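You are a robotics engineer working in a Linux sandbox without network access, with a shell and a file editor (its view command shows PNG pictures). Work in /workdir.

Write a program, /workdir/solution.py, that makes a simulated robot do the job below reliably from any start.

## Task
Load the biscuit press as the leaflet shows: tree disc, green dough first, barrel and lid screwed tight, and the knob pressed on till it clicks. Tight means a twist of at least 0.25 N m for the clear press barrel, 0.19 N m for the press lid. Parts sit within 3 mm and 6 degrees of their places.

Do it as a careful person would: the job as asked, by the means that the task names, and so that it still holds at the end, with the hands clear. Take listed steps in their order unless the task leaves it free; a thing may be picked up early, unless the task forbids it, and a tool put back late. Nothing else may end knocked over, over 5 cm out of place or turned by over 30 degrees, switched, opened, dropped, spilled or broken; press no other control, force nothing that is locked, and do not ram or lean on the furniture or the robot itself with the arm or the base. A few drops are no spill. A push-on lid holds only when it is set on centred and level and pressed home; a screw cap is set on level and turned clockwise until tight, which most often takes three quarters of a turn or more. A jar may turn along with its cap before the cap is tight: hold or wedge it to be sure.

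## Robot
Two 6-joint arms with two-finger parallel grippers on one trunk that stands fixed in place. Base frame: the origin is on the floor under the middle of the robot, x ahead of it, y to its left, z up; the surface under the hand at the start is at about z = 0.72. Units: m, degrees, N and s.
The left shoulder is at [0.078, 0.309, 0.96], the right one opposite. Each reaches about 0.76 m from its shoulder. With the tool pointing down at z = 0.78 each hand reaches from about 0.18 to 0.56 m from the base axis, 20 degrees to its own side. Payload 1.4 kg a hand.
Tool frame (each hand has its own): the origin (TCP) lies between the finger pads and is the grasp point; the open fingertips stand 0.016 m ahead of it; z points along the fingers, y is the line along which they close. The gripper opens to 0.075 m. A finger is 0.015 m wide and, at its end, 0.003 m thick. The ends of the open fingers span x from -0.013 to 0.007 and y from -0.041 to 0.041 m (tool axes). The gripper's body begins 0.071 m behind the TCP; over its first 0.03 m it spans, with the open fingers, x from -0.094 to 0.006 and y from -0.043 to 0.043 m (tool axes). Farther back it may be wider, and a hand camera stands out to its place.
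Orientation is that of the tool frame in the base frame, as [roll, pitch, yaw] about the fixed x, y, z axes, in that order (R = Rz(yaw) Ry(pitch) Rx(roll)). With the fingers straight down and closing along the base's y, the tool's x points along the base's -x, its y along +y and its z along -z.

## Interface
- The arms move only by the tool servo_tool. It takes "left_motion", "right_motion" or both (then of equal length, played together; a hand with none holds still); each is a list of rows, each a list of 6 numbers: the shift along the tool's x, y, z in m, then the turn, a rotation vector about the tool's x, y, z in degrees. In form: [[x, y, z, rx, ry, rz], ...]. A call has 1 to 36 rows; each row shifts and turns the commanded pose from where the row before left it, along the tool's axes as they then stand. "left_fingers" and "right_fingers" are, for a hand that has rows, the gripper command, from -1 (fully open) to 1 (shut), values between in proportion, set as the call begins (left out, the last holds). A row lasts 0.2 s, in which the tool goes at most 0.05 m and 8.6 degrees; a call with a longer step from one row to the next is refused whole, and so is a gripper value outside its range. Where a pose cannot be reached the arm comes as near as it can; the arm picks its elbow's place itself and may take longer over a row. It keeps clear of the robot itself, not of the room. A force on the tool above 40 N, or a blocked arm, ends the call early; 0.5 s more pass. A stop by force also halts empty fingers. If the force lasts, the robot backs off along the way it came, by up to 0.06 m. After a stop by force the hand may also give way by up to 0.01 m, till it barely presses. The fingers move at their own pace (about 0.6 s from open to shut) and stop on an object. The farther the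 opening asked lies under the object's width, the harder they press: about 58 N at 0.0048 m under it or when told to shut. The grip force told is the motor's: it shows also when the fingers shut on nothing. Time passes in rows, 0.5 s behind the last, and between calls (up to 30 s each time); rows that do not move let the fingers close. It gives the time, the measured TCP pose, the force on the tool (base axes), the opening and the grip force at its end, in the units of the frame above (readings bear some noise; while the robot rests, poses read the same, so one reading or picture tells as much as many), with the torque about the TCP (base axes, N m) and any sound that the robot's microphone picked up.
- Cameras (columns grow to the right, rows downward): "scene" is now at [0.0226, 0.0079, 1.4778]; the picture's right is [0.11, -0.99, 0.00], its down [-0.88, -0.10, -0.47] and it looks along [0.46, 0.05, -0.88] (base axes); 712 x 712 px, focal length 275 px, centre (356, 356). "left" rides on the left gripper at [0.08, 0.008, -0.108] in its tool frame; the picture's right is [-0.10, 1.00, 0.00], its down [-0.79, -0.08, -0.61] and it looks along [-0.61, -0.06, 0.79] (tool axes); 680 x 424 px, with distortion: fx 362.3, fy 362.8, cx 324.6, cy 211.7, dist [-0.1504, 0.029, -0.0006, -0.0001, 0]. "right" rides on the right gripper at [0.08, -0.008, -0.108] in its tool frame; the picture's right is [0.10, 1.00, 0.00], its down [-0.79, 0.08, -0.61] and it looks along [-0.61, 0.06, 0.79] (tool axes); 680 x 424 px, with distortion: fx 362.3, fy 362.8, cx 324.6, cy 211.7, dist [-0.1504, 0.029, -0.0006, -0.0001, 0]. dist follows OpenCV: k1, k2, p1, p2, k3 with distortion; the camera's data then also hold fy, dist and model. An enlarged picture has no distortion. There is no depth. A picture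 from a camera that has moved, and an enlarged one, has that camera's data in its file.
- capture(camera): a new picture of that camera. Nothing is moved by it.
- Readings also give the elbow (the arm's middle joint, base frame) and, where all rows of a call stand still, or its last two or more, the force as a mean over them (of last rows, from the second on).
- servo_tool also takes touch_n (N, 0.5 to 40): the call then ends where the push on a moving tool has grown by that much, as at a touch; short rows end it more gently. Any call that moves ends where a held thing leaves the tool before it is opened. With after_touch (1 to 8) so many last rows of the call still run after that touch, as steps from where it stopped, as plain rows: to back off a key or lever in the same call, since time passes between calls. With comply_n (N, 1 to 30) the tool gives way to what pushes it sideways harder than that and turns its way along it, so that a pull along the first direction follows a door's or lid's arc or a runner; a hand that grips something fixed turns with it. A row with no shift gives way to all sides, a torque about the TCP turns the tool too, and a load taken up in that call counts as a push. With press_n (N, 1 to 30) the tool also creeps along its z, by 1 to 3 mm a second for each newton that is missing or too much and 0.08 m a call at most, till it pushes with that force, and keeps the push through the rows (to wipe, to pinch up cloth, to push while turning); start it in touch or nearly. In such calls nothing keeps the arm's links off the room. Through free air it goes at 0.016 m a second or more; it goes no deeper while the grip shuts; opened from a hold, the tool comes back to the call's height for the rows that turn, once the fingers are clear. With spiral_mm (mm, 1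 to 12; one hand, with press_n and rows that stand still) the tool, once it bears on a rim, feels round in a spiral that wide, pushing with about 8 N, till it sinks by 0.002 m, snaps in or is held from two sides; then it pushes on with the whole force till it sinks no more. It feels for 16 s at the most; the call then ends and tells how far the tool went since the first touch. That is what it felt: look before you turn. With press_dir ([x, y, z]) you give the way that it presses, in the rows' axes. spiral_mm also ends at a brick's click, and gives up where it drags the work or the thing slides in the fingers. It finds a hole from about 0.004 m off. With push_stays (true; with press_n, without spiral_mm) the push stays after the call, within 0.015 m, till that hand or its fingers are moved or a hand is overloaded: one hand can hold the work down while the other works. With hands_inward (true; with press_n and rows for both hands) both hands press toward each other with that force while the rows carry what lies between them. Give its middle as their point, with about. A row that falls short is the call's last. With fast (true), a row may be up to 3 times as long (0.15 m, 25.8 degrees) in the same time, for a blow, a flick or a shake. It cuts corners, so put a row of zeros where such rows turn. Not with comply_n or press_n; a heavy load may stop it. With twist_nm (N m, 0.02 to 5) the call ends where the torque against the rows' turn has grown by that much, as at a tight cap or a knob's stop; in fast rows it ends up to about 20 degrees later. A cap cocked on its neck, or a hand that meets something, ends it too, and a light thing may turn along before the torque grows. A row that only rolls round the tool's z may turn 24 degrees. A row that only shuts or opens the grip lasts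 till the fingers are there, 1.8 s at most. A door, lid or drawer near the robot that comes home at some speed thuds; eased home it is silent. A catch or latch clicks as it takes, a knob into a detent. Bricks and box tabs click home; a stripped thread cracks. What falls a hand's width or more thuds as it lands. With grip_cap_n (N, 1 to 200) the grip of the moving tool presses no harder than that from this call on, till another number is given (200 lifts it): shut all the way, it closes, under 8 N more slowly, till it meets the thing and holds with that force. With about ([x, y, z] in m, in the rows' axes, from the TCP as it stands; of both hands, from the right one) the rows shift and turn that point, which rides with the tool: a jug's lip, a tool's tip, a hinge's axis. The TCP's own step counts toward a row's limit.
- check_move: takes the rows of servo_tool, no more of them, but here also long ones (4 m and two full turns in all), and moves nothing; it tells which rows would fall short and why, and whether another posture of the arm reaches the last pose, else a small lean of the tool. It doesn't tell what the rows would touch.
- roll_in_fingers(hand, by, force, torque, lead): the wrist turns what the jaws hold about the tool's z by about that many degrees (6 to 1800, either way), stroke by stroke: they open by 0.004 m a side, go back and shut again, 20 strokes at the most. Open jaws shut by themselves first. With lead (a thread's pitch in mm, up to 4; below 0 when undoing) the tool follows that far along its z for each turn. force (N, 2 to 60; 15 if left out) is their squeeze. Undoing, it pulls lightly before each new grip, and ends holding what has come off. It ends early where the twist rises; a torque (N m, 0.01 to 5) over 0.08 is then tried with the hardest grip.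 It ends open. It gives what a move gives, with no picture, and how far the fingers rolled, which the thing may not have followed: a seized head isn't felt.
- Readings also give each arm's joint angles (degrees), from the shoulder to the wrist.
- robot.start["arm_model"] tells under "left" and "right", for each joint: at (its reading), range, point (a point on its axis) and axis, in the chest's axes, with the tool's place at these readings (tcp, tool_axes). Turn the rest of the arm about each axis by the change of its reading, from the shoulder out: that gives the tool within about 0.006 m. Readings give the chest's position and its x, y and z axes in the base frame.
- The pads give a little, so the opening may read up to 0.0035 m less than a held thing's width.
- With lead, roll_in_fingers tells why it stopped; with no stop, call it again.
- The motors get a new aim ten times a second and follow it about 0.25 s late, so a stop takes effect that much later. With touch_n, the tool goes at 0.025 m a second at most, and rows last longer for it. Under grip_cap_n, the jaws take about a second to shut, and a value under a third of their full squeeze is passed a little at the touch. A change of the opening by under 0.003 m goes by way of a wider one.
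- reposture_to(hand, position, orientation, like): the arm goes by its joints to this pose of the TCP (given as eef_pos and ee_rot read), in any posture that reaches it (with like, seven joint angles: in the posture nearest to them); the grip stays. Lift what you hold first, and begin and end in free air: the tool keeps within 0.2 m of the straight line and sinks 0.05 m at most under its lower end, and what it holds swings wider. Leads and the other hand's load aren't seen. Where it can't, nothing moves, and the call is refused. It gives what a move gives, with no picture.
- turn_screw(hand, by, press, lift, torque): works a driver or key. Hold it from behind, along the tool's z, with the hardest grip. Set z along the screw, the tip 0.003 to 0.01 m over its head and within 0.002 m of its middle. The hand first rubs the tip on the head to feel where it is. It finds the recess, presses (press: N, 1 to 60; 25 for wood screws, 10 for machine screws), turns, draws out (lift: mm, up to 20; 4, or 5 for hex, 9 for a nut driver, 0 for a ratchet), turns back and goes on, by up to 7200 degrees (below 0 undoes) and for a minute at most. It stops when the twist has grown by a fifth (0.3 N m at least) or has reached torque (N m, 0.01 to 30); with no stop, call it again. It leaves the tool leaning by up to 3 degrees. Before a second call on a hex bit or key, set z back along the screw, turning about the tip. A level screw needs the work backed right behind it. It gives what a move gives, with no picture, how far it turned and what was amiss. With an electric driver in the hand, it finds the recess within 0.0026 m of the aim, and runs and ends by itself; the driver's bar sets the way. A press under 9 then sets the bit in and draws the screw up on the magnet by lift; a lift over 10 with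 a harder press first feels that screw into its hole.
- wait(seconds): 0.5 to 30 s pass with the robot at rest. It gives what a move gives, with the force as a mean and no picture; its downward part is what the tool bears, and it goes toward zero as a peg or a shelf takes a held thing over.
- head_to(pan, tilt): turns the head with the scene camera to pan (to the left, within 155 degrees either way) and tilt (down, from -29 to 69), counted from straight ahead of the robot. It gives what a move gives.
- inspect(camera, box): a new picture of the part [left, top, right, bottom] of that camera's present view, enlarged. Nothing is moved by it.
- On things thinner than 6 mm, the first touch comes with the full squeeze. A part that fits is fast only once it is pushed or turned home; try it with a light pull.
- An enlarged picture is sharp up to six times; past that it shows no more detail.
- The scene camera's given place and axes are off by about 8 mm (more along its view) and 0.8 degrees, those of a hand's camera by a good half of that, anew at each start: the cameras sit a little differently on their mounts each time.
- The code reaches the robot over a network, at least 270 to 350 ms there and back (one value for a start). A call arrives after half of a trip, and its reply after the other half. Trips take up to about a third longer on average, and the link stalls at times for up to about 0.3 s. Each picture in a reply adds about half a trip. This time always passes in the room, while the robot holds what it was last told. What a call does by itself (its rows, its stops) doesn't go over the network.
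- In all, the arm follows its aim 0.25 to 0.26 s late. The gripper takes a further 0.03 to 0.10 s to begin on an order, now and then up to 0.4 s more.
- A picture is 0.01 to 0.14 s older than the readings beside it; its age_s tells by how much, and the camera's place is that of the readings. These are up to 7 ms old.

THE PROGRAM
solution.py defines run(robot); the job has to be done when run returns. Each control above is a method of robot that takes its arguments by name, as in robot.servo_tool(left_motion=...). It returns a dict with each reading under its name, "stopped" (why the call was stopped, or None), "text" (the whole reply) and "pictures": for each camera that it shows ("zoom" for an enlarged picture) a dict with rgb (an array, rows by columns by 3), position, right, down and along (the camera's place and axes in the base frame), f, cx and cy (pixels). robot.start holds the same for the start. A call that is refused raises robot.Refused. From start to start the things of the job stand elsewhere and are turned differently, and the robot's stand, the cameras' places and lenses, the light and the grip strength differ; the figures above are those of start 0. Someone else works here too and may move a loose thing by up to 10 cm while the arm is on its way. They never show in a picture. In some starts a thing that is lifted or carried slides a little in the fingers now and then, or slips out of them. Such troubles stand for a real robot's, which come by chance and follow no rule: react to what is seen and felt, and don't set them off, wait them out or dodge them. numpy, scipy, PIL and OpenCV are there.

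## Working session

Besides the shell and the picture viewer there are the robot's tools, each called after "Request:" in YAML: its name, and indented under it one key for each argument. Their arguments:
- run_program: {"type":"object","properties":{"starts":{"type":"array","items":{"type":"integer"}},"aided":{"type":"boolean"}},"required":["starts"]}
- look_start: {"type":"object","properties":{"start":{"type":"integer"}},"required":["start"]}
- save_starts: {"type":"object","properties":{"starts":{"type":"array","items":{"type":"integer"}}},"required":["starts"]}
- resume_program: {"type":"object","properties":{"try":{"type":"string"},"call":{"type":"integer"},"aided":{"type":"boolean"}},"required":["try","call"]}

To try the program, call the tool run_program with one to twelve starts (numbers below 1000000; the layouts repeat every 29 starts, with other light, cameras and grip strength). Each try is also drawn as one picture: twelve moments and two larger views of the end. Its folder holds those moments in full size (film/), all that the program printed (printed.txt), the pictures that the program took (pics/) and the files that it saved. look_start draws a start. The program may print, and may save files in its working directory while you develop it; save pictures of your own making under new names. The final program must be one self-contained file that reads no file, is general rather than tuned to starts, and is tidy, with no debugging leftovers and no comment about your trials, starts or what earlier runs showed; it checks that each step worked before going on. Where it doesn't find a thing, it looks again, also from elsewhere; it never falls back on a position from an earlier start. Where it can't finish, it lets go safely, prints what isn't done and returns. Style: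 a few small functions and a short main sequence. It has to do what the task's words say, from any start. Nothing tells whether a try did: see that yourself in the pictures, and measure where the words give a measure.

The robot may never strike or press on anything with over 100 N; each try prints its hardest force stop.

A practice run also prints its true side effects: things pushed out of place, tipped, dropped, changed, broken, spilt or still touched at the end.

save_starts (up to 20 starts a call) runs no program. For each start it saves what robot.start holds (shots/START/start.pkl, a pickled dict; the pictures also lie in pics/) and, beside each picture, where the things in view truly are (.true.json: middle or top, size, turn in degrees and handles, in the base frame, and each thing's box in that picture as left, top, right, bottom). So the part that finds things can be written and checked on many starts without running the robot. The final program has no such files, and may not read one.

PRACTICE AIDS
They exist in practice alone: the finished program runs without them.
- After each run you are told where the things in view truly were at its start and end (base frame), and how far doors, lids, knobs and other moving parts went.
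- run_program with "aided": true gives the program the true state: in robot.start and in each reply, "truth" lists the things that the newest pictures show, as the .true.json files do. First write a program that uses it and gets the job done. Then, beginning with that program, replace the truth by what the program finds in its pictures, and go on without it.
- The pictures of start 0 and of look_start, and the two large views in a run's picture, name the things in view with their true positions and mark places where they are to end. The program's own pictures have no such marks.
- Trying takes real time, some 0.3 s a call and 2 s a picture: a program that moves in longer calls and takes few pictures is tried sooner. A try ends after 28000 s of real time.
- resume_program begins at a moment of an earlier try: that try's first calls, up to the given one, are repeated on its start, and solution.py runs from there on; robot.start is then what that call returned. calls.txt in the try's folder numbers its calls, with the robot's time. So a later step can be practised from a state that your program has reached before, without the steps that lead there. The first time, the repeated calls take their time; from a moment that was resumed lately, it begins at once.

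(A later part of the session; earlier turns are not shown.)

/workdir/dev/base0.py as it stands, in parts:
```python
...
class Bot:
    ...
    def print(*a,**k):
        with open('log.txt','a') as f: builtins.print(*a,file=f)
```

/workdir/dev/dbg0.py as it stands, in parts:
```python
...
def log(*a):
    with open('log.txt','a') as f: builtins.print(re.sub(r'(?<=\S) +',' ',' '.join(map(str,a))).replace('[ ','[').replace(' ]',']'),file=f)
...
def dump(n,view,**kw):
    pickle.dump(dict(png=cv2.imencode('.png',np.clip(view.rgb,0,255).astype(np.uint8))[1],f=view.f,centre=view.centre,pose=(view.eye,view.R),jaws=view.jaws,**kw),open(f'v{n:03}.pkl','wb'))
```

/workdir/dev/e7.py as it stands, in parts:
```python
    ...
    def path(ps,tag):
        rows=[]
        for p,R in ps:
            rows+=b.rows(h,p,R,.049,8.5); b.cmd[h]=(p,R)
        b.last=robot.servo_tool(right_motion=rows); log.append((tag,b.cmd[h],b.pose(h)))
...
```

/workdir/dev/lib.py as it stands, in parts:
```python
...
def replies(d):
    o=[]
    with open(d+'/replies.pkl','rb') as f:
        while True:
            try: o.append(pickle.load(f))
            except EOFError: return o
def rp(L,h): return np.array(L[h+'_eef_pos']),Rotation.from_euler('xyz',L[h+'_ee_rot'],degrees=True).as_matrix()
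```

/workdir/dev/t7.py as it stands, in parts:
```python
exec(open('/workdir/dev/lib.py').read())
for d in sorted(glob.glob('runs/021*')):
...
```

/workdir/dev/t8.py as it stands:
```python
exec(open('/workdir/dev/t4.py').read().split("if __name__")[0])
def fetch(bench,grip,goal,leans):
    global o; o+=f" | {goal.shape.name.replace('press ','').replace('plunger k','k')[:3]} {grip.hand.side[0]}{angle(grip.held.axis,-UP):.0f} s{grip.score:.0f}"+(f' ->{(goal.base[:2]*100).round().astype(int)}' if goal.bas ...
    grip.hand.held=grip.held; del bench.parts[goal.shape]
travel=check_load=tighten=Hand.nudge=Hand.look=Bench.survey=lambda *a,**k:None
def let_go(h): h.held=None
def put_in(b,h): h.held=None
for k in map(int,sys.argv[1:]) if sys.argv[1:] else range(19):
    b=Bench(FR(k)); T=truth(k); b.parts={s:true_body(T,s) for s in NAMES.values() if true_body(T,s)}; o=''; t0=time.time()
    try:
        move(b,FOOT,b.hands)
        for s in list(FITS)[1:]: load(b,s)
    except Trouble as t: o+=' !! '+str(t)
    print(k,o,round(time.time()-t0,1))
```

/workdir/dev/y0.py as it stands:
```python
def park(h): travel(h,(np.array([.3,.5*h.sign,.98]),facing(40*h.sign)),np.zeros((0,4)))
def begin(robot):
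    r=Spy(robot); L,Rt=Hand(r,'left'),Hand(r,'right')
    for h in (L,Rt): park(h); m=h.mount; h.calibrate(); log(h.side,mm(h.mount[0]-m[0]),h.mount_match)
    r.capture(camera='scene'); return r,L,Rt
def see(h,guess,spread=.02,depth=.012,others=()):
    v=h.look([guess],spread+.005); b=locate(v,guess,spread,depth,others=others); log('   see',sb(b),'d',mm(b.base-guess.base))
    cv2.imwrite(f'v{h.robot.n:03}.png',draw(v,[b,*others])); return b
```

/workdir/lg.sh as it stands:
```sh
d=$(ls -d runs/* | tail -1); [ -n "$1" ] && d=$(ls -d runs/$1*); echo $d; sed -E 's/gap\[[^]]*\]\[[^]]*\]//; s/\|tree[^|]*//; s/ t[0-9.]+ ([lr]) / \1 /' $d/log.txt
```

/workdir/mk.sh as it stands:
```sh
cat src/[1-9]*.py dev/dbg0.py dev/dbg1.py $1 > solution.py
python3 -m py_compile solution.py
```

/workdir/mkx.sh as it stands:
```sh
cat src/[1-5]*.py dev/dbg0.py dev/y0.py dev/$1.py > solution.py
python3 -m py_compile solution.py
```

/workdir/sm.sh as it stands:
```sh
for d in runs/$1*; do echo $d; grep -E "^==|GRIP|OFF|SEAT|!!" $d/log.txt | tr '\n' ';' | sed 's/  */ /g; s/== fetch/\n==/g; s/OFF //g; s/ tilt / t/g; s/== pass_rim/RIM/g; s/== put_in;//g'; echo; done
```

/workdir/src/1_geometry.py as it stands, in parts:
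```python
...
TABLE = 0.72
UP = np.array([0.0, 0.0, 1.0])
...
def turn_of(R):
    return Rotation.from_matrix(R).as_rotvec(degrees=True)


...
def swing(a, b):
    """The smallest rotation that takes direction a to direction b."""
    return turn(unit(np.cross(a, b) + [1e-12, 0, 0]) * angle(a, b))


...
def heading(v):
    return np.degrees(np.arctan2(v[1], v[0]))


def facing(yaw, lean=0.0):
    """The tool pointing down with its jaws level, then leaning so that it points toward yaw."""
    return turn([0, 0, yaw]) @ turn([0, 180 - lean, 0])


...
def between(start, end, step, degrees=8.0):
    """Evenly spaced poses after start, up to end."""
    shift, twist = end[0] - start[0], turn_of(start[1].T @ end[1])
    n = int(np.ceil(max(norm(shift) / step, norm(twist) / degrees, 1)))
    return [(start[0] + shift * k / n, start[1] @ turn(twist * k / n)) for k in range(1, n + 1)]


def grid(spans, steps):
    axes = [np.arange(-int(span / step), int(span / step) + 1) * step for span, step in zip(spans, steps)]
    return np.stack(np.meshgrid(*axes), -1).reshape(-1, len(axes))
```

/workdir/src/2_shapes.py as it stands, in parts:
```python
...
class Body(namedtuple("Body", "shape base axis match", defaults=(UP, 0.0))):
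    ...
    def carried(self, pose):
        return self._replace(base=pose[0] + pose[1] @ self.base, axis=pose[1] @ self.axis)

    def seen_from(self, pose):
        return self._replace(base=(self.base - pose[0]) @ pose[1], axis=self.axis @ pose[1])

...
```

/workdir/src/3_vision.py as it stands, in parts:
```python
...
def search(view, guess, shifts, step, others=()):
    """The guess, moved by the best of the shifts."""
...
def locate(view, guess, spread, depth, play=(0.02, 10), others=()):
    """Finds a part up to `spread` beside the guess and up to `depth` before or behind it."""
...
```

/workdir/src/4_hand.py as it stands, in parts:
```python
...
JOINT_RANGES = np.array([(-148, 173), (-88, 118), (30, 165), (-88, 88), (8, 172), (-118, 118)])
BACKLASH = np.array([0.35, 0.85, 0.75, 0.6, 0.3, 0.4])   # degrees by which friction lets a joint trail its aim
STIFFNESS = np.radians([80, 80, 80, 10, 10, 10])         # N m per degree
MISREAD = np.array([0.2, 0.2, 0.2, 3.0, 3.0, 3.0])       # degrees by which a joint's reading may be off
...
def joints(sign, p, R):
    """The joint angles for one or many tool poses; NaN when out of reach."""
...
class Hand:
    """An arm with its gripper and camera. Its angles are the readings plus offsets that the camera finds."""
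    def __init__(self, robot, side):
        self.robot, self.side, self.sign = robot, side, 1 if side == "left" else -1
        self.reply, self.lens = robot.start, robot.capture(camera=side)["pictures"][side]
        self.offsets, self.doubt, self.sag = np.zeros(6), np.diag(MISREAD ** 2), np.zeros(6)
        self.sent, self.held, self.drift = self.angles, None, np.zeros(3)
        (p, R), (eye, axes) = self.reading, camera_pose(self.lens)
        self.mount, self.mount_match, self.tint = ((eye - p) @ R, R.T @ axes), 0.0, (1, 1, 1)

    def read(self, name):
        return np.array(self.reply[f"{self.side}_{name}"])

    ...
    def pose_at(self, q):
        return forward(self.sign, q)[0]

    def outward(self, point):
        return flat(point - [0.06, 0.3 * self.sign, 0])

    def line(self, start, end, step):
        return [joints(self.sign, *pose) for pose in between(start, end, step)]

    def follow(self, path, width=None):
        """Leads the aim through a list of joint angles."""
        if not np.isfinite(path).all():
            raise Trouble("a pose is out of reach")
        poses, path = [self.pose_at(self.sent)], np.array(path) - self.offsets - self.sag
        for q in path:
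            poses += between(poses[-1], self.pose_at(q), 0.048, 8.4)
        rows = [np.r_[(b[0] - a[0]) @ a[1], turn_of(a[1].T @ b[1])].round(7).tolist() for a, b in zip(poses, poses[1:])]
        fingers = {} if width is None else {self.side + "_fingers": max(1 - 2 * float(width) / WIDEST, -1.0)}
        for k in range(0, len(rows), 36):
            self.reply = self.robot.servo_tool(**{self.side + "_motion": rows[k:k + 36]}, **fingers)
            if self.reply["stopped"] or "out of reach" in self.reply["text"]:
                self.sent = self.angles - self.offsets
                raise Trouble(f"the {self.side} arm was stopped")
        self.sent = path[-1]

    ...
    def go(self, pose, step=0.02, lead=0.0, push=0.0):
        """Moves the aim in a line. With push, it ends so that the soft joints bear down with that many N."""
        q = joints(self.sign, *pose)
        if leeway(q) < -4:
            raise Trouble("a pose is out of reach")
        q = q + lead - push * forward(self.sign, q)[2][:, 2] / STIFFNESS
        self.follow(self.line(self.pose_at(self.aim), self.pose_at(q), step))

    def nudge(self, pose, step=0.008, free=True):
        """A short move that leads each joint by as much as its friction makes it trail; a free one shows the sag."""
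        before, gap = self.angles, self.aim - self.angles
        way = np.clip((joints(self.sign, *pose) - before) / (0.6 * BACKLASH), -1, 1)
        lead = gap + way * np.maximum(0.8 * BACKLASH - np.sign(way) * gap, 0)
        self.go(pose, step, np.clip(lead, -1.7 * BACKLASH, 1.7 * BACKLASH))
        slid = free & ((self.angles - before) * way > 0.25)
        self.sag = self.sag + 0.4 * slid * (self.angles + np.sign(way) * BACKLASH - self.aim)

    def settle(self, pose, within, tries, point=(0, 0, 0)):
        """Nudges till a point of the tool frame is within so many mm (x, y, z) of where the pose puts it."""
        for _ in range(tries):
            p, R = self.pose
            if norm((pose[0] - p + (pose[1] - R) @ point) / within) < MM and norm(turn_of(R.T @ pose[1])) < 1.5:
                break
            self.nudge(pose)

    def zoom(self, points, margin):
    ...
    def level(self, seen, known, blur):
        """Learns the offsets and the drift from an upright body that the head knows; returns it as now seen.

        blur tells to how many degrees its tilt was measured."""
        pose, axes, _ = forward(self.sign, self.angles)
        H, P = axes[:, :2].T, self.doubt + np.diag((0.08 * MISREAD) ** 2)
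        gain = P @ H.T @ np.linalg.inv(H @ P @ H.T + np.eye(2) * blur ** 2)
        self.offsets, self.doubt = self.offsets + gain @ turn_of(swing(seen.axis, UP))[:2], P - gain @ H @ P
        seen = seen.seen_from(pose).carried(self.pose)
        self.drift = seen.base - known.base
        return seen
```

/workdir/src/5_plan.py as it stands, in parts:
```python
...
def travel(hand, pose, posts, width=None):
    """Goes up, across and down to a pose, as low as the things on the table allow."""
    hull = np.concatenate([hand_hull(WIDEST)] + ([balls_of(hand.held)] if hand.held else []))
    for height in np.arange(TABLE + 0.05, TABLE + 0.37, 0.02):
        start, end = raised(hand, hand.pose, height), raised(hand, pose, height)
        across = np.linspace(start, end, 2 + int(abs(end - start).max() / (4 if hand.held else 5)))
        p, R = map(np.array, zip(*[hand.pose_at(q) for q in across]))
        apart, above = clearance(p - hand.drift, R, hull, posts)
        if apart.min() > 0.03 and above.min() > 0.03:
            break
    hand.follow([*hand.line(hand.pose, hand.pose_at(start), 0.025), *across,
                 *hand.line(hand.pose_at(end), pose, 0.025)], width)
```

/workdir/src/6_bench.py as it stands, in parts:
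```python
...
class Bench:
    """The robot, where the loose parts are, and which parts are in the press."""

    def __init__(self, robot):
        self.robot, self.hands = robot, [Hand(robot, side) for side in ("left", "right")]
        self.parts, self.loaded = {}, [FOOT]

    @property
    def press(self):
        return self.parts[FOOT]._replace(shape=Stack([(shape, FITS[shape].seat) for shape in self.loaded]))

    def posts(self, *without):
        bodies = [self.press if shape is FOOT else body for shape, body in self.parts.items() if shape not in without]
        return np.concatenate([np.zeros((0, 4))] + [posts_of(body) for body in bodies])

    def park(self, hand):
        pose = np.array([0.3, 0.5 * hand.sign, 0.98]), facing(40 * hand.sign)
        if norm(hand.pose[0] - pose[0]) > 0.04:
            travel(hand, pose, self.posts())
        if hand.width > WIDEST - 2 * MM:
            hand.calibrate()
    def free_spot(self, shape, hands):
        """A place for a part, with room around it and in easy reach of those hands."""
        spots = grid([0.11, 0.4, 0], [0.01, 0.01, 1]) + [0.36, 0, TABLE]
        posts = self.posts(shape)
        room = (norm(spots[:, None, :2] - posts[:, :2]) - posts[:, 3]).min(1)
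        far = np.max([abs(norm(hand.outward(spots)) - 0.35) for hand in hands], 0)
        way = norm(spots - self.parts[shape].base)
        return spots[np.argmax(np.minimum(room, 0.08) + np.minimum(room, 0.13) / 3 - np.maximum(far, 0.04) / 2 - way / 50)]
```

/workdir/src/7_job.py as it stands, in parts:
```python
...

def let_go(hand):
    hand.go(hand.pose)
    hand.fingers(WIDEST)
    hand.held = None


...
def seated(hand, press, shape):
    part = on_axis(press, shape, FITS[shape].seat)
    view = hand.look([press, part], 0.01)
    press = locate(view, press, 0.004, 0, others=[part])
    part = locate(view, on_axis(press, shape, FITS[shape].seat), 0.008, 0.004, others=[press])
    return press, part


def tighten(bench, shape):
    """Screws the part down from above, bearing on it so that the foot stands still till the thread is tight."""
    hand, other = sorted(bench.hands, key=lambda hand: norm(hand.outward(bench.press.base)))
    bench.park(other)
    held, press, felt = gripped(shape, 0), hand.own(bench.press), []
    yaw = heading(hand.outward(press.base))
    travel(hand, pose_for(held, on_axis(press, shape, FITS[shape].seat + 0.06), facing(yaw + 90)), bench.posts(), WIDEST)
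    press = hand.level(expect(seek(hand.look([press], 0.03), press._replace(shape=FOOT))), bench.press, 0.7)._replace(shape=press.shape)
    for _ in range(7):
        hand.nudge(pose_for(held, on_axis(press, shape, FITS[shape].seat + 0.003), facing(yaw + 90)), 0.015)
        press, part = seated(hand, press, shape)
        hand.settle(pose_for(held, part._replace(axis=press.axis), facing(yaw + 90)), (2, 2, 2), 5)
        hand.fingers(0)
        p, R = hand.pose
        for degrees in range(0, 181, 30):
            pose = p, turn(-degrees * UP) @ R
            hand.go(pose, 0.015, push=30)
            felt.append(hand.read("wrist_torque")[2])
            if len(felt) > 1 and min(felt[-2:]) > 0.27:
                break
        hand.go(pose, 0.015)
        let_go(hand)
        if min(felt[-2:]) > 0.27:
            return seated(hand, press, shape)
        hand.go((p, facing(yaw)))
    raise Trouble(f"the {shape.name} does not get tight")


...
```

```bash
cd /workdir; tail -2 runs/025_start11/log.txt | cut -c1-400; sed -n '/== tighten/,/== fetch/p' runs/025_start14/log.txt | sed -E 's/\|tree[^|]*//; s/ w4[0-9.]+ g[0-9]+//; s/ t[0-9.]+ ([lr]) / /' | cut -c1-150 | awk 'NR<22 || NR>62'; sed -n '/== fetch green/,$p' runs/025_start14/log.txt | head -32 | cut -c1-170
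```

```text
#13 t22.8 r [340.1 -146.9 758.1] F[0 0 2] T[-0.04, 0.0, 0.0] w55.7 g60 {'right_fingers': 1.0} |foot [348, -153, 733] y93.0 t0
#14 t26.7 r [236.7 -25.9 819.6] F[1 -1 1] T[0.0, 0.01, 0.0] w55.2 g58 right hand out of reach, approached as far as the arm can: row 15 (row 15: the arm would meet the robot's body; short by 0.016 m and 0.0 degrees) |foot [249, -36, 786] y120.0 t0
== tighten 
#98 [283.5 -486.8 980.8] F[0 0 0] T[-0.03, 0.0, -0.04] w74.9 g0 
#99 [289.5 6.4 895.4] F[-1 1 1] T[-0.05, 0.05, -0.05] w74.9 g0 {'left_fingers': -1.0} 
   see@100 foot [294.5 13. 719.2] a[-0.1 0.] m0.71 d [-1. 0.6 -0.5]
#101 [288.6 9.7 831.] F[0 0 1] T[-0.01, 0.03, -0.03] w74.9 g0 
   see@102 press [296.2 13.5 721.6] a[-0. 0.5] m0.53 d [1.5 0.3 2.4]
   see@102 barrel [296.5 13.5 738.4] a[-0. 0.5] m0.64 d [0.1 0. -0.1]
   SEAT press barrel [0.1 0. 16.9] tilt 0.1 0.64
#103 [292. 10.9 828.6] F[-2 2 0] T[0.03, -0.03, 0.03] w74.9 g0 
#104 [293.6 9.1 830.2] F[2 -2 0] T[0.03, 0.08, -0.01] w74.9 g0 
#105 [294.9 8. 830.] F[0 0 0] T[-0.03, -0.01, 0.01] {'left_fingers': 1.0} |foot [294, 7, 733] y144.0 t0 |barrel [294, 7, 791] y-133.0 t0
#106 [293.2 11.7 823.4] F[-1 3 26] T[-0.48, -0.21, 0.03] |foot [294, 8, 733] y144.0 t0 |barrel [294, 7, 790] y-133.0 t0
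#107 [294.1 8.4 825.3] F[-2 2 26] T[-0.31, -0.39, 0.07] |barrel [294, 7, 790] y-162.0 t0
#108 [292.6 7.3 825.2] F[-1 -1 26] T[0.45, 0.03, 0.07] |barrel [294, 8, 790] y168.0 t0
#109 [291.5 7.1 824.2] F[0 -2 28] T[0.64, -0.03, 0.01] |barrel [294, 8, 790] y138.0 t0
#110 [288.9 7. 822.9] F[-1 0 28] T[0.14, -0.17, 0.06] |barrel [294, 8, 789] y108.0 t0
#111 [287.1 9.4 820.9] F[-1 -2 27] T[0.34, -0.17, 0.03] |barrel [294, 8, 789] y78.0 t0
#112 [286. 10.7 820.2] F[0 -3 26] T[0.36, -0.09, 0.01] |barrel [294, 8, 789] y49.0 t0
#113 [290.1 10.2 825.1] F[0 0 0] T[-0.01, 0.11, 0.07] 
#114 [289.6 10.3 825.1] F[1 0 0] T[0.03, 0.02, -0.03] |foot [294, 8, 733] y145.0 t0 |barrel [294, 8, 789] y50.0 t0
#115 [289.6 10.2 825.1] F[0 -1 0] T[0.02, 0.03, -0.01] w74.9 g0 {'left_fingers': -1.0} 
   SEAT press barrel [0.1 -0. 16.9] tilt 0.0 0.63
#152 [295.6 8.4 828.2] F[0 0 0] T[0.07, 0.0, 0.03] w74.9 g0 
#153 [296.1 8.3 828.] F[-1 2 1] T[-0.06, 0.0, -0.01] {'left_fingers': 1.0} |foot [295, 8, 733] y144.0 t1 |barrel [296, 8, 786] y54.0 t1
#154 [293.6 11.7 822.8] F[-1 2 27] T[-0.53, -0.35, -0.02] |foot [295, 8, 733] y144.0 t0 |barrel [295, 8, 786] y54.0 t0
#155 [298. 9.7 823.7] F[-2 3 28] T[-0.18, -0.3, 0.38] |foot [299, 9, 733] y132.0 t0 |barrel [299, 9, 786] y28.0 t0
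#156 [293. 12.5 823.2] F[-1 -1 27] T[-0.08, -0.05, 0.5] |foot [294, 13, 733] y104.0 t0 |barrel [294, 13, 786] y-2.0 t0
#157 [292.3 11.6 827.6] F[0 -2 -1] T[0.03, 0.11, 0.04] |foot [294, 13, 733] y101.0 t0 |barrel [293, 13, 786] y-4.0 t0
#158 [292.6 12.4 827.8] F[0 0 -1] T[-0.01, 0.0, -0.03] 
#159 [292.7 12.7 827.7] F[0 0 -1] T[-0.01, 0.02, -0.05] w74.9 g0 {'left_fingers': -1.0} |barrel [294, 13, 786] y-4.0 t0
   see@160 press [299.9 16.9 719.4] a[1.6 2.3] m0.34 d [0.7 4. 1.4]
   see@160 barrel [296.5 18.6 734.8] a[0.3 0.4] m0.66 d [-4.2 2.2 -1.6]
   SEAT press barrel [-4.1 2.2 15.2] tilt 2.3 0.66
#161 [280.2 493.7 980.4] F[0 0 0] T[0.0, -0.01, 0.02] w74.9 g0 
   GRIP l 45 s52
== fetch green dough roll
== fetch green dough roll
#163 t285.6 l [635.9 301.3 810.5] F[-4 0 1] T[0.01, 0.07, -0.03] w67.0 g0 {'left_fingers': -0.7866666666666668} 
   see@164 green dough roll [718.3 290.5 718.4] a[0.4 0.7] m0.76 d [4.5 5.3 -0.8]
   GRIP l 45 s50
#165 t289.4 l [696.1 310.2 797.2] F[-4 1 0] T[0.02, -0.03, -0.02] w67.0 g0 
   see@166 green dough roll [717.9 288.1 719.5] a[0.3 0.] m0.71 d [-1.1 -2.3 0.7]
#167 t291.3 l [696.1 299.1 794.6] F[-1 0 0] T[0.06, -0.04, -0.01] w67.0 g0 
#168 t292.3 l [695. 292.6 791.5] F[-6 0 1] T[0.01, -0.02, -0.01] w67.0 g0 
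#169 t294.2 l [700. 287.8 758.2] F[-4 0 2] T[0.03, 0.02, 0.0] w67.0 g0 
#170 t296.0 l [686.5 284.4 736.] F[-2 1 2] T[-0.03, -0.02, -0.01] w67.0 g0 
#171 t297.6 l [686.1 284.5 735.6] F[0 1 6] T[-0.15, 0.03, -0.05] w67.0 g0 
#172 t299.0 l [686.8 284.3 735.4] F[-5 2 7] T[-0.19, 0.03, -0.13] w67.0 g0 
#173 t300.2 l [688.1 284. 735.9] F[-8 2 8] T[-0.27, 0.07, -0.22] w66.7 g0 
#174 t301.5 l [698.3 283.5 735.7] F[-8 2 6] T[-0.11, 0.03, -0.12] w67.0 g0 
#175 t302.8 l [703.8 280.6 735.9] F[-6 1 5] T[0.01, 0.04, -0.01] w35.3 g56 {'left_fingers': 1.0} |green [715, 280, 737] y55.0 t1
== put_in 
#176 t309.3 l [323. 196.5 895.4] F[2 1 0] T[0.01, 0.0, -0.02] w35.3 g56 |green [329, 186, 894] y-13.0 t1
#177 inspect |green [329, 186, 893] y-13.0 t1
   see@177 green dough roll [331.8 188.3 874.8] a[-0.7 1.7] m1.00 d [1. -3.3 -0.2]
   see@177 foot [296.9 17.1 717.5] a[-0.1 0.6] m0.79 d [-4. -5.3 -1.4]
#178 t313.5 l [291.5 9.6 854.4] F[-2 2 0] T[-0.01, 0.03, -0.05] w35.3 g56 |green [299, -2, 853] y-15.0 t5
   see@179 green dough roll [303.8 -0.3 835.3] a[2.9 2.9] m0.88 d [-0.2 0.1 0.1]
   see@179 press [298.5 15.3 717.8] a[0.2 -0.] m0.72 d [0.4 -2.3 1.7]
   OFF [5.4 -15.2 117.6] tilt 4.0
== pass_rim [115. 1.8 8.]
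#180 t315.9 l [306.8 0.2 871.3] F[1 1 -1] T[0.05, 0.02, 0.02] w35.3 g56 |green [313, -13, 871] y-15.0 t2
#181 t317.2 l [313.4 -3. 886.4] F[2 -1 0] T[-0.03, 0.03, 0.0] w35.3 g56 |green [319, -16, 886] y-15.0 t5
#182 t318.3 l [317. -4.8 892.3] F[0 0 -1] T[-0.05, 0.04, 0.0] w35.3 g56 |green [322, -18, 892] y-15.0 t6
#183 t319.4 l [318.6 -6.2 897.2] F[1 -1 -1] T[-0.02, 0.04, 0.01] w35.3 g56 |green [324, -19, 898] y-15.0 t7
#184 t320.5 l [316.5 -4.5 895.4] F[0 0 -1] T[-0.01, -0.01, -0.01] w35.3 g56 |green [322, -17, 896] y-15.0 t6
#185 t321.5 l [317.9 -5.6 897.5] F[1 -1 -1] T[0.01, 0.01, 0.01] w35.3 g56 |green [323, -18, 898] y-15.0 t7
#186 t322.6 l [317.9 -5.6 897.5] F[1 -1 -1] T[0.02, 0.06, -0.04] w35.3 g56 |green [324, -18, 898] y-15.0 t7
```

```bash
cd /workdir; python3 - <<'EOF'
exec(open('/workdir/dev/lib.py').read())
prev=None
for n,h,a,L in replies('runs/025_start14'):
    if h!='left': continue
    q=joints(1,*rp(L,h)); c=joints(1,*a)
    if prev is not None and (n<16 or 98<n<106 or 114<n<122 or 157<n<184): print(n,'q',*q.round().astype(int),' mv',*(q-prev).round(1),' gap',*(c-q).round(1))
    prev=q
EOF
```

```text
8 q 28 56 63 35 89 -1  mv 67.8 36.8 -19.7 -43.2 -1.1 -1.4  gap 0.1 1.0 -0.8 0.1 -0.2 -0.6
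10 q 28 56 66 32 87 -2  mv -0.5 0.1 2.8 -3.1 -2.6 -0.7  gap -0.4 1.0 -0.0 -0.2 -0.6 -0.6
12 q 27 61 68 27 86 -3  mv -0.7 4.6 1.9 -4.7 -0.7 -1.0  gap -0.4 0.7 -0.0 -0.3 -0.6 -0.3
13 q 27 61 67 27 86 -2  mv -0.0 -0.1 -1.0 0.3 -0.2 0.4  gap -0.2 -0.7 -0.5 -0.1 -0.5 0.2
14 q 27 60 67 27 86 -2  mv 0.0 -0.6 0.0 -0.0 -0.1 0.2  gap -0.2 -0.2 -0.5 -0.1 -0.4 -0.0
15 q 51 25 124 6 88 1  mv 23.7 -35.4 56.9 -21.6 2.0 3.5  gap 0.1 0.7 0.6 -1.5 0.4 0.2
99 q 44 24 95 60 87 84  mv 83.4 4.8 11.8 -18.4 -0.8 82.4  gap -0.0 0.7 0.2 -0.4 0.4 0.2
101 q 44 29 103 48 88 84  mv -0.2 5.2 8.0 -12.5 0.3 0.1  gap -0.2 1.1 0.1 -0.3 0.4 -0.0
103 q 43 31 101 49 87 84  mv -0.6 1.5 -1.7 1.3 -0.3 -0.6  gap -0.1 0.6 -0.6 0.1 -0.3 -0.3
104 q 43 31 101 49 87 83  mv 0.0 -0.2 -0.1 -0.4 -0.1 -0.3  gap 0.0 -0.9 0.2 -0.8 -0.2 -0.1
105 q 43 31 101 48 87 83  mv -0.0 0.0 -0.0 -0.4 -0.0 -0.1  gap 0.1 -0.9 0.3 -0.4 -0.2 0.0
115 q 57 31 101 48 87 -79  mv 0.0 0.0 -0.0 0.0 0.0 -0.1  gap 0.2 -0.1 -0.1 0.0 0.0 -1.1
116 q 50 38 88 54 88 2  mv -6.9 7.5 -13.5 5.4 0.3 81.3  gap 0.1 0.4 -0.2 -0.1 0.0 -1.2
117 q 43 30 101 49 87 85  mv -7.1 -8.1 13.7 -4.7 -0.2 83.4  gap 0.1 -0.8 0.2 -0.3 -0.5 -1.2
119 q 43 31 101 48 87 84  mv -0.1 0.4 -0.3 -0.8 -0.2 -1.0  gap 0.0 1.0 -1.0 0.0 -0.7 -2.1
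120 q 43 31 101 49 87 84  mv -0.1 0.7 -0.5 0.9 0.0 -0.4  gap 0.1 0.7 -0.5 0.3 -0.7 -2.2
121 q 43 31 101 49 87 84  mv -0.0 0.0 -0.0 0.3 -0.1 -0.2  gap 0.1 0.7 -0.5 0.1 -0.6 -1.9
158 q 46 38 89 54 87 29  mv -0.2 0.0 -0.1 0.2 -0.1 0.0  gap 0.5 0.3 -0.7 0.4 -0.3 -2.7
159 q 46 38 89 54 87 29  mv -0.0 -0.0 0.1 -0.1 -0.0 0.1  gap 0.5 0.4 -0.7 0.5 -0.3 -2.8
161 q -42 14 88 77 88 -1  mv -88.7 -24.2 -0.7 23.0 1.0 -29.8  gap 3.0 4.8 -6.4 2.2 -0.5 -0.5
163 q 0 49 84 2 89 0  mv 42.2 34.3 -4.1 -74.8 1.6 0.7  gap 1.9 4.7 -6.9 2.4 -1.2 -0.4
165 q -1 64 57 14 90 -1  mv -0.6 15.6 -26.9 11.1 0.7 -0.3  gap 2.3 6.9 -11.9 6.0 -1.7 -0.5
167 q 0 64 58 13 90 0  mv 0.9 0.2 0.2 -0.4 -0.2 0.6  gap 2.2 7.0 -10.8 5.5 -1.8 -0.4
168 q 1 65 58 13 90 1  mv 0.5 0.2 0.1 -0.1 -0.0 0.6  gap 2.3 6.8 -10.9 5.6 -1.8 -0.2
169 q 1 69 57 8 90 1  mv 0.3 4.4 -0.2 -5.2 -0.1 0.7  gap 2.4 6.4 -10.1 4.7 -1.6 -0.4
170 q 1 70 58 9 90 2  mv 0.3 1.4 0.7 1.3 -0.1 0.5  gap 2.4 7.1 -10.8 6.7 -1.5 -0.6
171 q 1 71 57 11 90 2  mv -0.0 0.5 -1.3 1.5 -0.1 -0.1  gap 2.6 8.2 -9.6 6.7 -1.5 -1.2
172 q 1 72 55 13 90 2  mv 0.0 0.9 -2.2 2.2 -0.0 -0.2  gap 2.5 8.6 -10.5 5.4 -1.5 -1.0
173 q 1 72 54 14 89 1  mv 0.0 0.4 -1.1 0.7 -0.1 -0.1  gap 2.5 9.2 -11.8 3.1 -1.4 -0.6
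174 q 1 74 52 12 89 1  mv -0.0 1.5 -2.0 -1.5 -0.2 -0.1  gap 2.5 8.4 -11.6 4.1 -1.2 -0.4
175 q 1 74 52 10 89 2  mv 0.2 0.4 0.0 -2.0 -0.1 0.3  gap 2.3 8.0 -11.7 6.1 -1.2 -0.6
176 q 5 -8 137 29 49 -55  mv 3.5 -81.6 85.3 19.1 -39.7 -56.2  gap -0.1 4.0 -3.2 2.7 -2.7 -5.1
178 q 46 9 131 4 72 -17  mv 40.6 16.7 -5.7 -25.6 22.7 37.1  gap -0.3 0.6 -1.1 0.7 -2.5 -2.7
180 q 45 8 131 0 72 -19  mv -0.4 -1.5 0.0 -3.9 0.2 -1.4  gap -0.8 -0.5 -0.4 -0.0 -3.2 -2.9
181 q 45 6 131 -1 73 -19  mv -0.2 -2.0 -0.0 -1.0 0.4 -0.2  gap -1.2 -0.1 -0.4 -0.1 -3.6 -3.0
182 q 45 5 131 -2 73 -19  mv -0.2 -0.6 -0.0 -0.8 -0.2 -0.3  gap -0.9 -0.4 -0.4 0.0 -3.4 -2.7
183 q 45 4 131 -3 73 -19  mv -0.0 -0.7 0.2 -0.8 -0.0 0.2  gap -0.9 -0.3 -0.6 0.5 -3.4 -2.2
```

```bash
cd /workdir; python3 - <<'EOF'
exec(open('/workdir/dev/lib.py').read())
for n,h,a,L in replies('runs/025_start14'):
    if h!='left': continue
    p,R=rp(L,h)
    if 102<n<161: print(n,f"w{L['left_gripper_width']*1e3:.0f} F{L['left_force'][2]:.0f}",*turn_of(a[1]@R.T).round(1),end=' | ')
EOF
```

```text
103 w75 F0 -0.1 0.2 -0.1 | 104 w75 F-0 -1.1 -0.9 -0.1 | 105 w46 F-0 -0.8 -0.6 -0.0 | 106 w46 F26 12.0 2.6 -0.8 | 107 w46 F26 9.1 0.5 -1.1 | 108 w46 F26 5.6 0.2 -1.5 | 109 w46 F28 3.0 1.7 -1.2 | 110 w46 F28 1.6 4.4 -0.8 | 111 w46 F27 2.3 7.7 -0.3 | 112 w46 F26 4.5 10.8 -1.8 | 113 w46 F0 -0.0 -1.0 -2.4 | 114 w46 F0 -0.2 -0.1 -1.3 | 115 w75 F-0 -0.2 -0.1 -1.2 | 116 w75 F0 0.1 0.1 -1.4 | 117 w75 F-1 -1.0 -0.4 -1.2 | 119 w75 F0 -0.5 0.5 -2.1 | 120 w75 F-0 -0.3 0.8 -2.2 | 121 w46 F0 -0.4 0.6 -2.0 | 122 w46 F27 11.7 2.5 -2.3 | 123 w46 F26 8.9 0.6 -3.1 | 124 w46 F26 5.6 0.3 -3.4 | 125 w46 F28 3.1 2.1 -3.1 | 126 w46 F26 1.8 4.4 -2.9 | 127 w46 F27 2.4 7.7 -2.4 | 128 w46 F29 5.0 10.5 -2.1 | 129 w46 F0 0.2 -1.5 -2.8 | 130 w46 F-0 -0.4 -0.5 -2.2 | 131 w75 F-1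 -0.3 -0.4 -2.3 | 132 w75 F0 -0.1 0.1 -1.8 | 133 w75 F-1 -1.1 -0.1 -1.7 | 135 w75 F2 -0.0 1.1 -2.6 | 136 w75 F0 -0.5 0.9 -2.9 | 137 w75 F0 -1.0 0.0 -2.6 | 138 w46 F-1 -1.1 -0.2 -2.6 | 139 w46 F25 11.7 2.8 -3.0 | 140 w46 F27 8.6 0.7 -3.6 | 141 w46 F26 5.2 0.4 -4.2 | 142 w46 F28 2.3 2.2 -3.6 | 143 w46 F27 0.9 4.6 -3.5 | 144 w46 F26 1.6 8.2 -3.4 | 145 w46 F27 3.8 11.1 -3.9 | 146 w46 F-0 -0.6 -0.8 -4.1 | 147 w46 F0 -0.3 0.0 -2.9 | 148 w75 F-0 -0.4 0.2 -3.1 | 149 w75 F0 0.0 0.5 -2.8 | 150 w75 F-0 -1.1 0.1 -2.7 | 152 w75 F0 -0.7 0.6 -3.4 | 153 w46 F1 -0.7 0.6 -3.4 | 154 w46 F27 12.0 3.6 -3.6 | 155 w46 F28 8.8 1.4 -7.5 | 156 w46 F27 4.6 -0.2 -7.3 | 157 w46 F-1 -0.7 -0.9 -4.5 | 158 w46 F-1 -0.3 0.2 -3.2 | 159 w75 F-1 -0.3 0.2 -3.3 | 
```

```bash
cd /workdir; cat > dev/y3.py <<'EOF'
def run(robot):
    h=Hand(robot,'right'); shown=0
    for lean,dy in ((0,0),(0,90),(0,-90),(15,0),(30,0),(45,0),(30,-40),(30,30)):
        o=f'{lean},{dy}:'
        for y in (.05,-.04,-.15,-.3,-.47):
            o+=f' y{y}'
            for z in (.735,.78,.82,.86,.92):
                xs=np.arange(.38,.15,-.01); ps=[h.pose]+[(np.array([x,y,z]),facing(heading(h.outward(np.array([x,y,z])))+dy,lean)) for x in xs]
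                rows=[np.r_[(b[0]-a[0])@a[1],turn_of(a[1].T@b[1])].tolist() for a,b in zip(ps,ps[1:])]
                t=robot.check_move(right_motion=rows)['text']
                if shown<2 and 'body' in t: log(t[:900]); shown+=1
                pickle.dump((lean,dy,y,z,t),open('cm.pkl','ab'))
                m=re.search(r"rows? (\d+)[^:;]*: the arm would meet",t); o+=f' {xs[int(m.group(1))-1]*100:.0f}' if m else ' -'
        log(o)
EOF
sh mkx.sh y3
```

```text
(no output)
```

Request:
run_program:
  starts: [11]
  aided: true

```text
start 11: the program ran to its end; ended at 61 s after 201 calls; force stops 0; side effects: none; picture: runs/026_start11/film.png
truly, at the start (base frame, m): biscuit press foot middle [0.348, -0.154, 0.733], turned 93.0 degrees; tree disc middle [0.365, 0.176, 0.741], turned -66.0 degrees; green dough roll middle [0.623, 0.073, 0.737], turned -51.0 degrees; cream dough roll middle [0.576, 0.271, 0.745], turned 20.0 degrees; press plunger middle [0.631, -0.175, 0.767], turned 131.0 degrees; clear press barrel middle [0.444, -0.155, 0.769], turned -86.0 degrees; press lid middle [0.524, -0.136, 0.728], turned 69.0 degrees; plunger knob middle [0.42, 0.013, 0.733], turned 119.0 degrees; star disc middle [0.398, 0.104, 0.741], turned -66.0 degrees; disc holder middle [0.365, 0.176, 0.73], turned 24.0 degrees; heart disc middle [0.332, 0.249, 0.741], turned -66.0 degrees; dough board middle [0.569, 0.243, 0.724], turned 8.0 degrees
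truly, at the end (base frame, m): biscuit press foot middle [0.348, -0.154, 0.733], turned 93.0 degrees; tree disc middle [0.365, 0.176, 0.741], turned -66.0 degrees; green dough roll middle [0.623, 0.073, 0.737], turned -51.0 degrees; cream dough roll middle [0.576, 0.271, 0.745], turned 20.0 degrees; press plunger middle [0.631, -0.175, 0.767], turned 131.0 degrees; clear press barrel middle [0.444, -0.155, 0.769], turned -86.0 degrees; press lid middle [0.524, -0.136, 0.728], turned 69.0 degrees; plunger knob middle [0.42, 0.013, 0.733], turned 119.0 degrees; star disc middle [0.398, 0.104, 0.741], turned -66.0 degrees; disc holder middle [0.365, 0.176, 0.73], turned 24.0 degrees; heart disc middle [0.332, 0.249, 0.741], turned -66.0 degrees; dough board middle [0.569, 0.243, 0.724], turned 8.0 degrees
```

```bash
cd /workdir; cat runs/026*/log.txt
```

```text
right hand would fall short: row 16, 17, 18, 19, 20, 21, 22, 23 (row 16: the arm would meet the robot's body; short by 0.013 m and 2.0 degrees; no clear posture reaches the last pose from here)
right hand would fall short: row 18, 19, 20, 21, 22, 23 (row 18: the arm would meet the robot's body; short by 0.004 m and 1.0 degrees; no clear posture reaches the last pose from here)
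0,0: y0.05 38 38 38 38 38 y-0.04 38 38 38 38 38 y-0.15 23 21 20 19 - y-0.3 26 19 22 22 18 y-0.47 24 - - - -
0,90: y0.05 38 38 38 38 38 y-0.04 38 38 38 38 38 y-0.15 26 26 24 20 - y-0.3 22 22 21 20 18 y-0.47 20 20 20 18 -
0,-90: y0.05 38 38 38 38 38 y-0.04 25 19 29 28 34 y-0.15 23 20 20 19 - y-0.3 22 22 21 20 18 y-0.47 21 21 20 18 -
15,0: y0.05 38 38 38 38 38 y-0.04 32 38 38 38 38 y-0.15 26 23 21 19 - y-0.3 29 24 23 25 23 y-0.47 27 18 - 16 -
30,0: y0.05 38 38 38 38 38 y-0.04 24 25 22 20 - y-0.15 28 28 22 19 21 y-0.3 30 31 24 26 27 y-0.47 29 29 20 17 18
45,0: y0.05 38 38 38 38 38 y-0.04 23 26 26 20 - y-0.15 25 29 29 21 22 y-0.3 - 32 32 25 28 y-0.47 25 30 30 21 20
30,-40: y0.05 38 38 38 38 38 y-0.04 38 38 38 18 38 y-0.15 31 31 19 17 - y-0.3 28 28 22 19 17 y-0.47 21 22 16 - -
30,30: y0.05 38 38 38 38 38 y-0.04 22 22 22 20 - y-0.15 22 23 22 20 - y-0.3 28 28 22 18 17 y-0.47 23 23 17 - -
```

```bash
cd /workdir; python3 - <<'EOF'
s=open('src/4_hand.py').read()
s=s.replace("BACKLASH = np.array([0.35, 0.85, 0.75, 0.6, 0.3, 0.4])   # degrees","FRICTION = np.array([0.3, 0.75, 0.55, 0.4, 0.35, 0.35])  # degrees")
s=s.replace("self.offsets, self.doubt, self.sag = np.zeros(6), np.diag(MISREAD ** 2), np.zeros(6)","self.offsets, self.doubt, self.trail = np.zeros(6), np.diag(MISREAD ** 2), FRICTION")
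s=s.replace("self.sent, self.held, self.drift","self.aim, self.held, self.drift")
s=s.replace('''    @property
    def aim(self):
        """The angles at which the arm would come to rest without friction."""
        return self.sent + self.offsets + self.sag

''','')
s=s.replace('''        poses, path = [self.pose_at(self.sent)], np.array(path) - self.offsets - self.sag
        for q in path:
            poses += between(poses[-1], self.pose_at(q), 0.048, 8.4)
''','''        poses = [self.pose_at(self.aim - self.offsets)]
        for q in path:
            poses += between(poses[-1], self.pose_at(q - self.offsets), 0.048, 8.4)
''')
s=s.replace("self.sent = self.angles - self.offsets","self.aim = self.angles").replace("self.sent = path[-1]","self.aim = path[-1]")
a=s.index('    def nudge('); b=s.index('    def settle(')
s=s[:a]+'''    def nudge(self, pose, step=0.008, free=True):
        """A move that leads each joint by as much as its friction makes it trail."""
        before, gap = self.angles, self.aim - self.angles
        way = np.clip((joints(self.sign, *pose) - before) / (0.7 * FRICTION), -1, 1)
        lead = gap + way * np.maximum(self.trail - np.sign(way) * gap, 0)
        self.go(pose, step, np.clip(lead, -1.3 * self.trail, 1.3 * self.trail))
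        if free:
            self.learn(np.sign(way) * ((self.angles - before) * way > 0.25))

    def learn(self, way):
        """After a free move in which the joints last turned that way: corrects what is known of aim and friction."""
        gap = np.clip(self.aim - self.angles, -2 * self.trail, 2 * self.trail)
        surplus = way * gap - abs(way) * self.trail
        self.aim = self.angles + gap - 0.25 * way * surplus
        self.trail = np.clip(self.trail + 0.1 * surplus, 0.5 * FRICTION, 2 * FRICTION)

'''+s[b:]
s=s.replace("self.offsets, self.doubt = self.offsets + gain @ turn_of(swing(seen.axis, UP))[:2], P - gain @ H @ P","change = gain @ turn_of(swing(seen.axis, UP))[:2]\n        self.offsets, self.aim, self.doubt = self.offsets + change, self.aim + change, P - gain @ H @ P")
open('src/4_hand.py','w').write(s)
s=open('src/5_plan.py').read()
s=s.replace('''    hand.follow([*hand.line(hand.pose, hand.pose_at(start), 0.025), *across,
                 *hand.line(hand.pose_at(end), pose, 0.025)], width)''','''    hand.follow([*hand.line(hand.pose, hand.pose_at(start), 0.025), *across], width)
    hand.learn(np.sign(end - start) * (abs(end - start) > 2))
    hand.settle(pose, (8, 8, 8), 1, step=0.02)

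''')
s=s.replace('''LEANS = ''','''ROBOT = np.array([(-10, 0, 0.84, 10.165), (0.06, 0.3, 1, 0.055), (0.06, -0.3, 1, 0.055)])   # its base as posts
LEANS = ''')
open('src/5_plan.py','w').write(s)
s=open('src/4_hand.py').read()
s=s.replace("def settle(self, pose, within, tries, point=(0, 0, 0)):","def settle(self, pose, within, tries, point=(0, 0, 0), step=0.008):").replace("            self.nudge(pose)\n","            self.nudge(pose, step)\n")
open('src/4_hand.py','w').write(s)
s=open('src/6_bench.py').read()
s=s.replace("[np.zeros((0, 4))] + [posts_of","[ROBOT] + [posts_of").replace("grid([0.11, 0.4, 0], [0.01, 0.01, 1]) + [0.36, 0, TABLE]","grid([0.1, 0.4, 0], [0.01, 0.01, 1]) + [0.38, 0, TABLE]")
open('src/6_bench.py','w').write(s)
s=open('src/7_job.py').read()
s=s.replace('''        p, R = hand.pose
        for degrees''','''        p, R = hand.pose
        in_hand = press.seen_from(hand.pose)
        for degrees''').replace('''        let_go(hand)
        if min(felt''','''        press = press._replace(base=np.r_[in_hand.carried(hand.pose).base[:2], press.base[2]])
        let_go(hand)
        if min(felt''').replace("press = locate(view, press, 0.004, 0, others=[part])","press = locate(view, press, 0.008, 0, others=[part])")
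open('src/7_job.py','w').write(s)
EOF
grep -n BACKLASH src/*; python3 dev/t8.py 4 8 12 13 15 16 17; sh mk.sh
```

```text
4  | foo r10 s56 ->[28  2] | tre l45 s53 | bar l15 s59 | gre r30 s57 | cre l20 s59 | plu r15 s59 | lid r15 s56 | kno r20 s56 1.3
8  | foo r15 s58 ->[28 10] | tre l15 s56 | bar r25 s58 ->[ 36 -40] | bar r10 s57 | gre l0 s55 | cre r15 s59 | plu r15 s59 | lid r35 s54 | kno r15 s59 2.4
12  | foo r15 s58 ->[29 -1] | tre l15 s56 | bar r15 s59 | gre l25 s57 | cre r40 s42 | plu l15 s58 | lid l20 s55 | kno l15 s59 1.9
13  | foo l15 s59 ->[35  0] | tre l15 s58 | bar r35 s57 ->[ 45 -30] | bar r15 s59 | gre l25 s58 | cre r25 s58 | plu r15 s59 | lid r40 s42 | kno r15 s59 2.3
15  | foo l0 s54 ->[28 -2] | tre l15 s57 | bar l15 s58 | gre l15 s59 !! there is no room to grip the cream dough roll 1.8
16  | foo r15 s59 ->[30  0] | tre l15 s57 | bar l15 s59 | gre l15 s59 !! there is no room to grip the cream dough roll 1.6
17  | foo r15 s58 ->[28 -3] | tre r15 s58 | bar r15 s57 | gre l20 s58 | cre l15 s59 | plu r30 s55 | lid r15 s56 | kno l15 s59 2.1
```

Request:
run_program:
  starts: [14,11]
  aided: true

```text
start 14: the program ran to its end; ended at 228 s after 131 calls; force stops 0; side effects: press barrel is still touched; picture: runs/027_start14/film.png
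truly, at the start (base frame, m): biscuit press foot middle [0.541, 0.042, 0.733], turned 163.0 degrees; tree disc middle [0.4, 0.22, 0.741], turned -58.0 degrees; green dough roll middle [0.712, 0.281, 0.737], turned 55.0 degrees; cream dough roll middle [0.645, -0.044, 0.737], turned 102.0 degrees; press plunger middle [0.535, -0.381, 0.767], turned 96.0 degrees; clear press barrel middle [0.652, -0.173, 0.769], turned 163.0 degrees; press lid middle [0.406, -0.178, 0.728], turned 29.0 degrees; plunger knob middle [0.557, -0.173, 0.733], turned 152.0 degrees; star disc middle [0.443, 0.152, 0.741], turned -58.0 degrees; disc holder middle [0.4, 0.22, 0.73], turned 32.0 degrees; heart disc middle [0.358, 0.288, 0.741], turned -58.0 degrees; dough board middle [0.61, 0.21, 0.724], turned 0.0 degrees
truly, at the end (base frame, m): biscuit press foot middle [0.294, 0.014, 0.733], turned 134.0 degrees; tree disc middle [0.294, 0.015, 0.736], turned -80.0 degrees; green dough roll middle [0.712, 0.281, 0.737], turned 55.0 degrees; cream dough roll middle [0.645, -0.044, 0.737], turned 102.0 degrees; press plunger middle [0.535, -0.381, 0.767], turned 96.0 degrees; clear press barrel middle [0.294, 0.014, 0.786], turned 77.0 degrees; press lid middle [0.406, -0.178, 0.728], turned 29.0 degrees; plunger knob middle [0.557, -0.173, 0.733], turned 152.0 degrees; star disc middle [0.443, 0.152, 0.741], turned -58.0 degrees; disc holder middle [0.4, 0.22, 0.73], turned 32.0 degrees; heart disc middle [0.358, 0.288, 0.741], turned -58.0 degrees; dough board middle [0.61, 0.21, 0.724], turned 0.0 degrees
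TROUBLE the left arm was stopped

start 11: the program ran to its end; ended at 119 s after 74 calls; force stops 0; side effects: press barrel is still touched; picture: runs/027_start11/film.png
truly, at the start (base frame, m): biscuit press foot middle [0.348, -0.154, 0.733], turned 93.0 degrees; tree disc middle [0.365, 0.176, 0.741], turned -66.0 degrees; green dough roll middle [0.623, 0.073, 0.737], turned -51.0 degrees; cream dough roll middle [0.576, 0.271, 0.745], turned 20.0 degrees; press plunger middle [0.631, -0.175, 0.767], turned 131.0 degrees; clear press barrel middle [0.444, -0.155, 0.769], turned -86.0 degrees; press lid middle [0.524, -0.136, 0.728], turned 69.0 degrees; plunger knob middle [0.42, 0.013, 0.733], turned 119.0 degrees; star disc middle [0.398, 0.104, 0.741], turned -66.0 degrees; disc holder middle [0.365, 0.176, 0.73], turned 24.0 degrees; heart disc middle [0.332, 0.249, 0.741], turned -66.0 degrees; dough board middle [0.569, 0.243, 0.724], turned 8.0 degrees
truly, at the end (base frame, m): biscuit press foot middle [0.288, -0.007, 0.733], turned 143.0 degrees; tree disc middle [0.288, -0.006, 0.736], turned -76.0 degrees; green dough roll middle [0.623, 0.073, 0.737], turned -51.0 degrees; cream dough roll middle [0.576, 0.271, 0.745], turned 20.0 degrees; press plunger middle [0.631, -0.175, 0.767], turned 131.0 degrees; clear press barrel middle [0.288, -0.006, 0.79], turned -56.0 degrees; press lid middle [0.524, -0.136, 0.728], turned 69.0 degrees; plunger knob middle [0.42, 0.013, 0.733], turned 119.0 degrees; star disc middle [0.398, 0.104, 0.741], turned -66.0 degrees; disc holder middle [0.365, 0.176, 0.73], turned 24.0 degrees; heart disc middle [0.332, 0.249, 0.741], turned -66.0 degrees; dough board middle [0.569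, 0.243, 0.724], turned 8.0 degrees
TROUBLE the right arm was stopped
```

```bash
cd /workdir; sh sm.sh 027
```

```text
runs/027_start11
 GRIP r 25 s56;
== press foot; GRIP r 25 s56; GRIP l 15 s58;
== tree disc; GRIP l 15 s58;== put_in ; [-0. 1.2 41.2] t0.5; [0.3 -0. 34.] t0.2; SEAT tree disc [0.7 -0.9 13.5] t0.3 0.95; GRIP r 15 s59;
== press barrel; GRIP r 15 s59;== put_in ; [1.7 -0.3 42.4] t0.6;RIM [26. 1.3 4.]; [0.1 -0.7 30.1] t0.4; [0.2 0.2 20.] t0.6; SEAT press barrel [0.2 0.2 20.1] t0.6 0.59;== tighten ; SEAT press barrel [-0. 0. 17.] t0.0 0.61;!! TROUBLE tighten the right arm was stopped;
runs/027_start14
 GRIP l 25 s57;
== press foot; GRIP l 25 s57; GRIP l 15 s58;
== tree disc; GRIP l 15 s58;== put_in ; [0.3 1.5 42.2] t0.5; [-0.5 -1.1 34.7] t0.1; [0.3 -0.7 33.8] t0.1; SEAT tree disc [3.3 -13.6 12.8] t1.9 0.25; GRIP l 0 s-inf; GRIP r 40 s52;
== press barrel; GRIP r 45 s52; GRIP r 15 s59;
== press barrel; GRIP r 15 s59;== put_in ; [-1.1 -0.7 41.1] t0.7;RIM [26. 1.3 4.]; [-0.8 -0.2 27.7] t0.3; [0.2 0.3 19.9] t0.6; SEAT press barrel [0.2 0.2 20.] t0.6 0.65;== tighten ; SEAT press barrel [0.1 0. 16.9] t0.1 0.64; SEAT press barrel [0.2 0.1 16.8] t0.1 0.65; SEAT press barrel [0.2 0.2 16.7] t0.1 0.62;!! TROUBLE tighten the left arm was stopped;
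```

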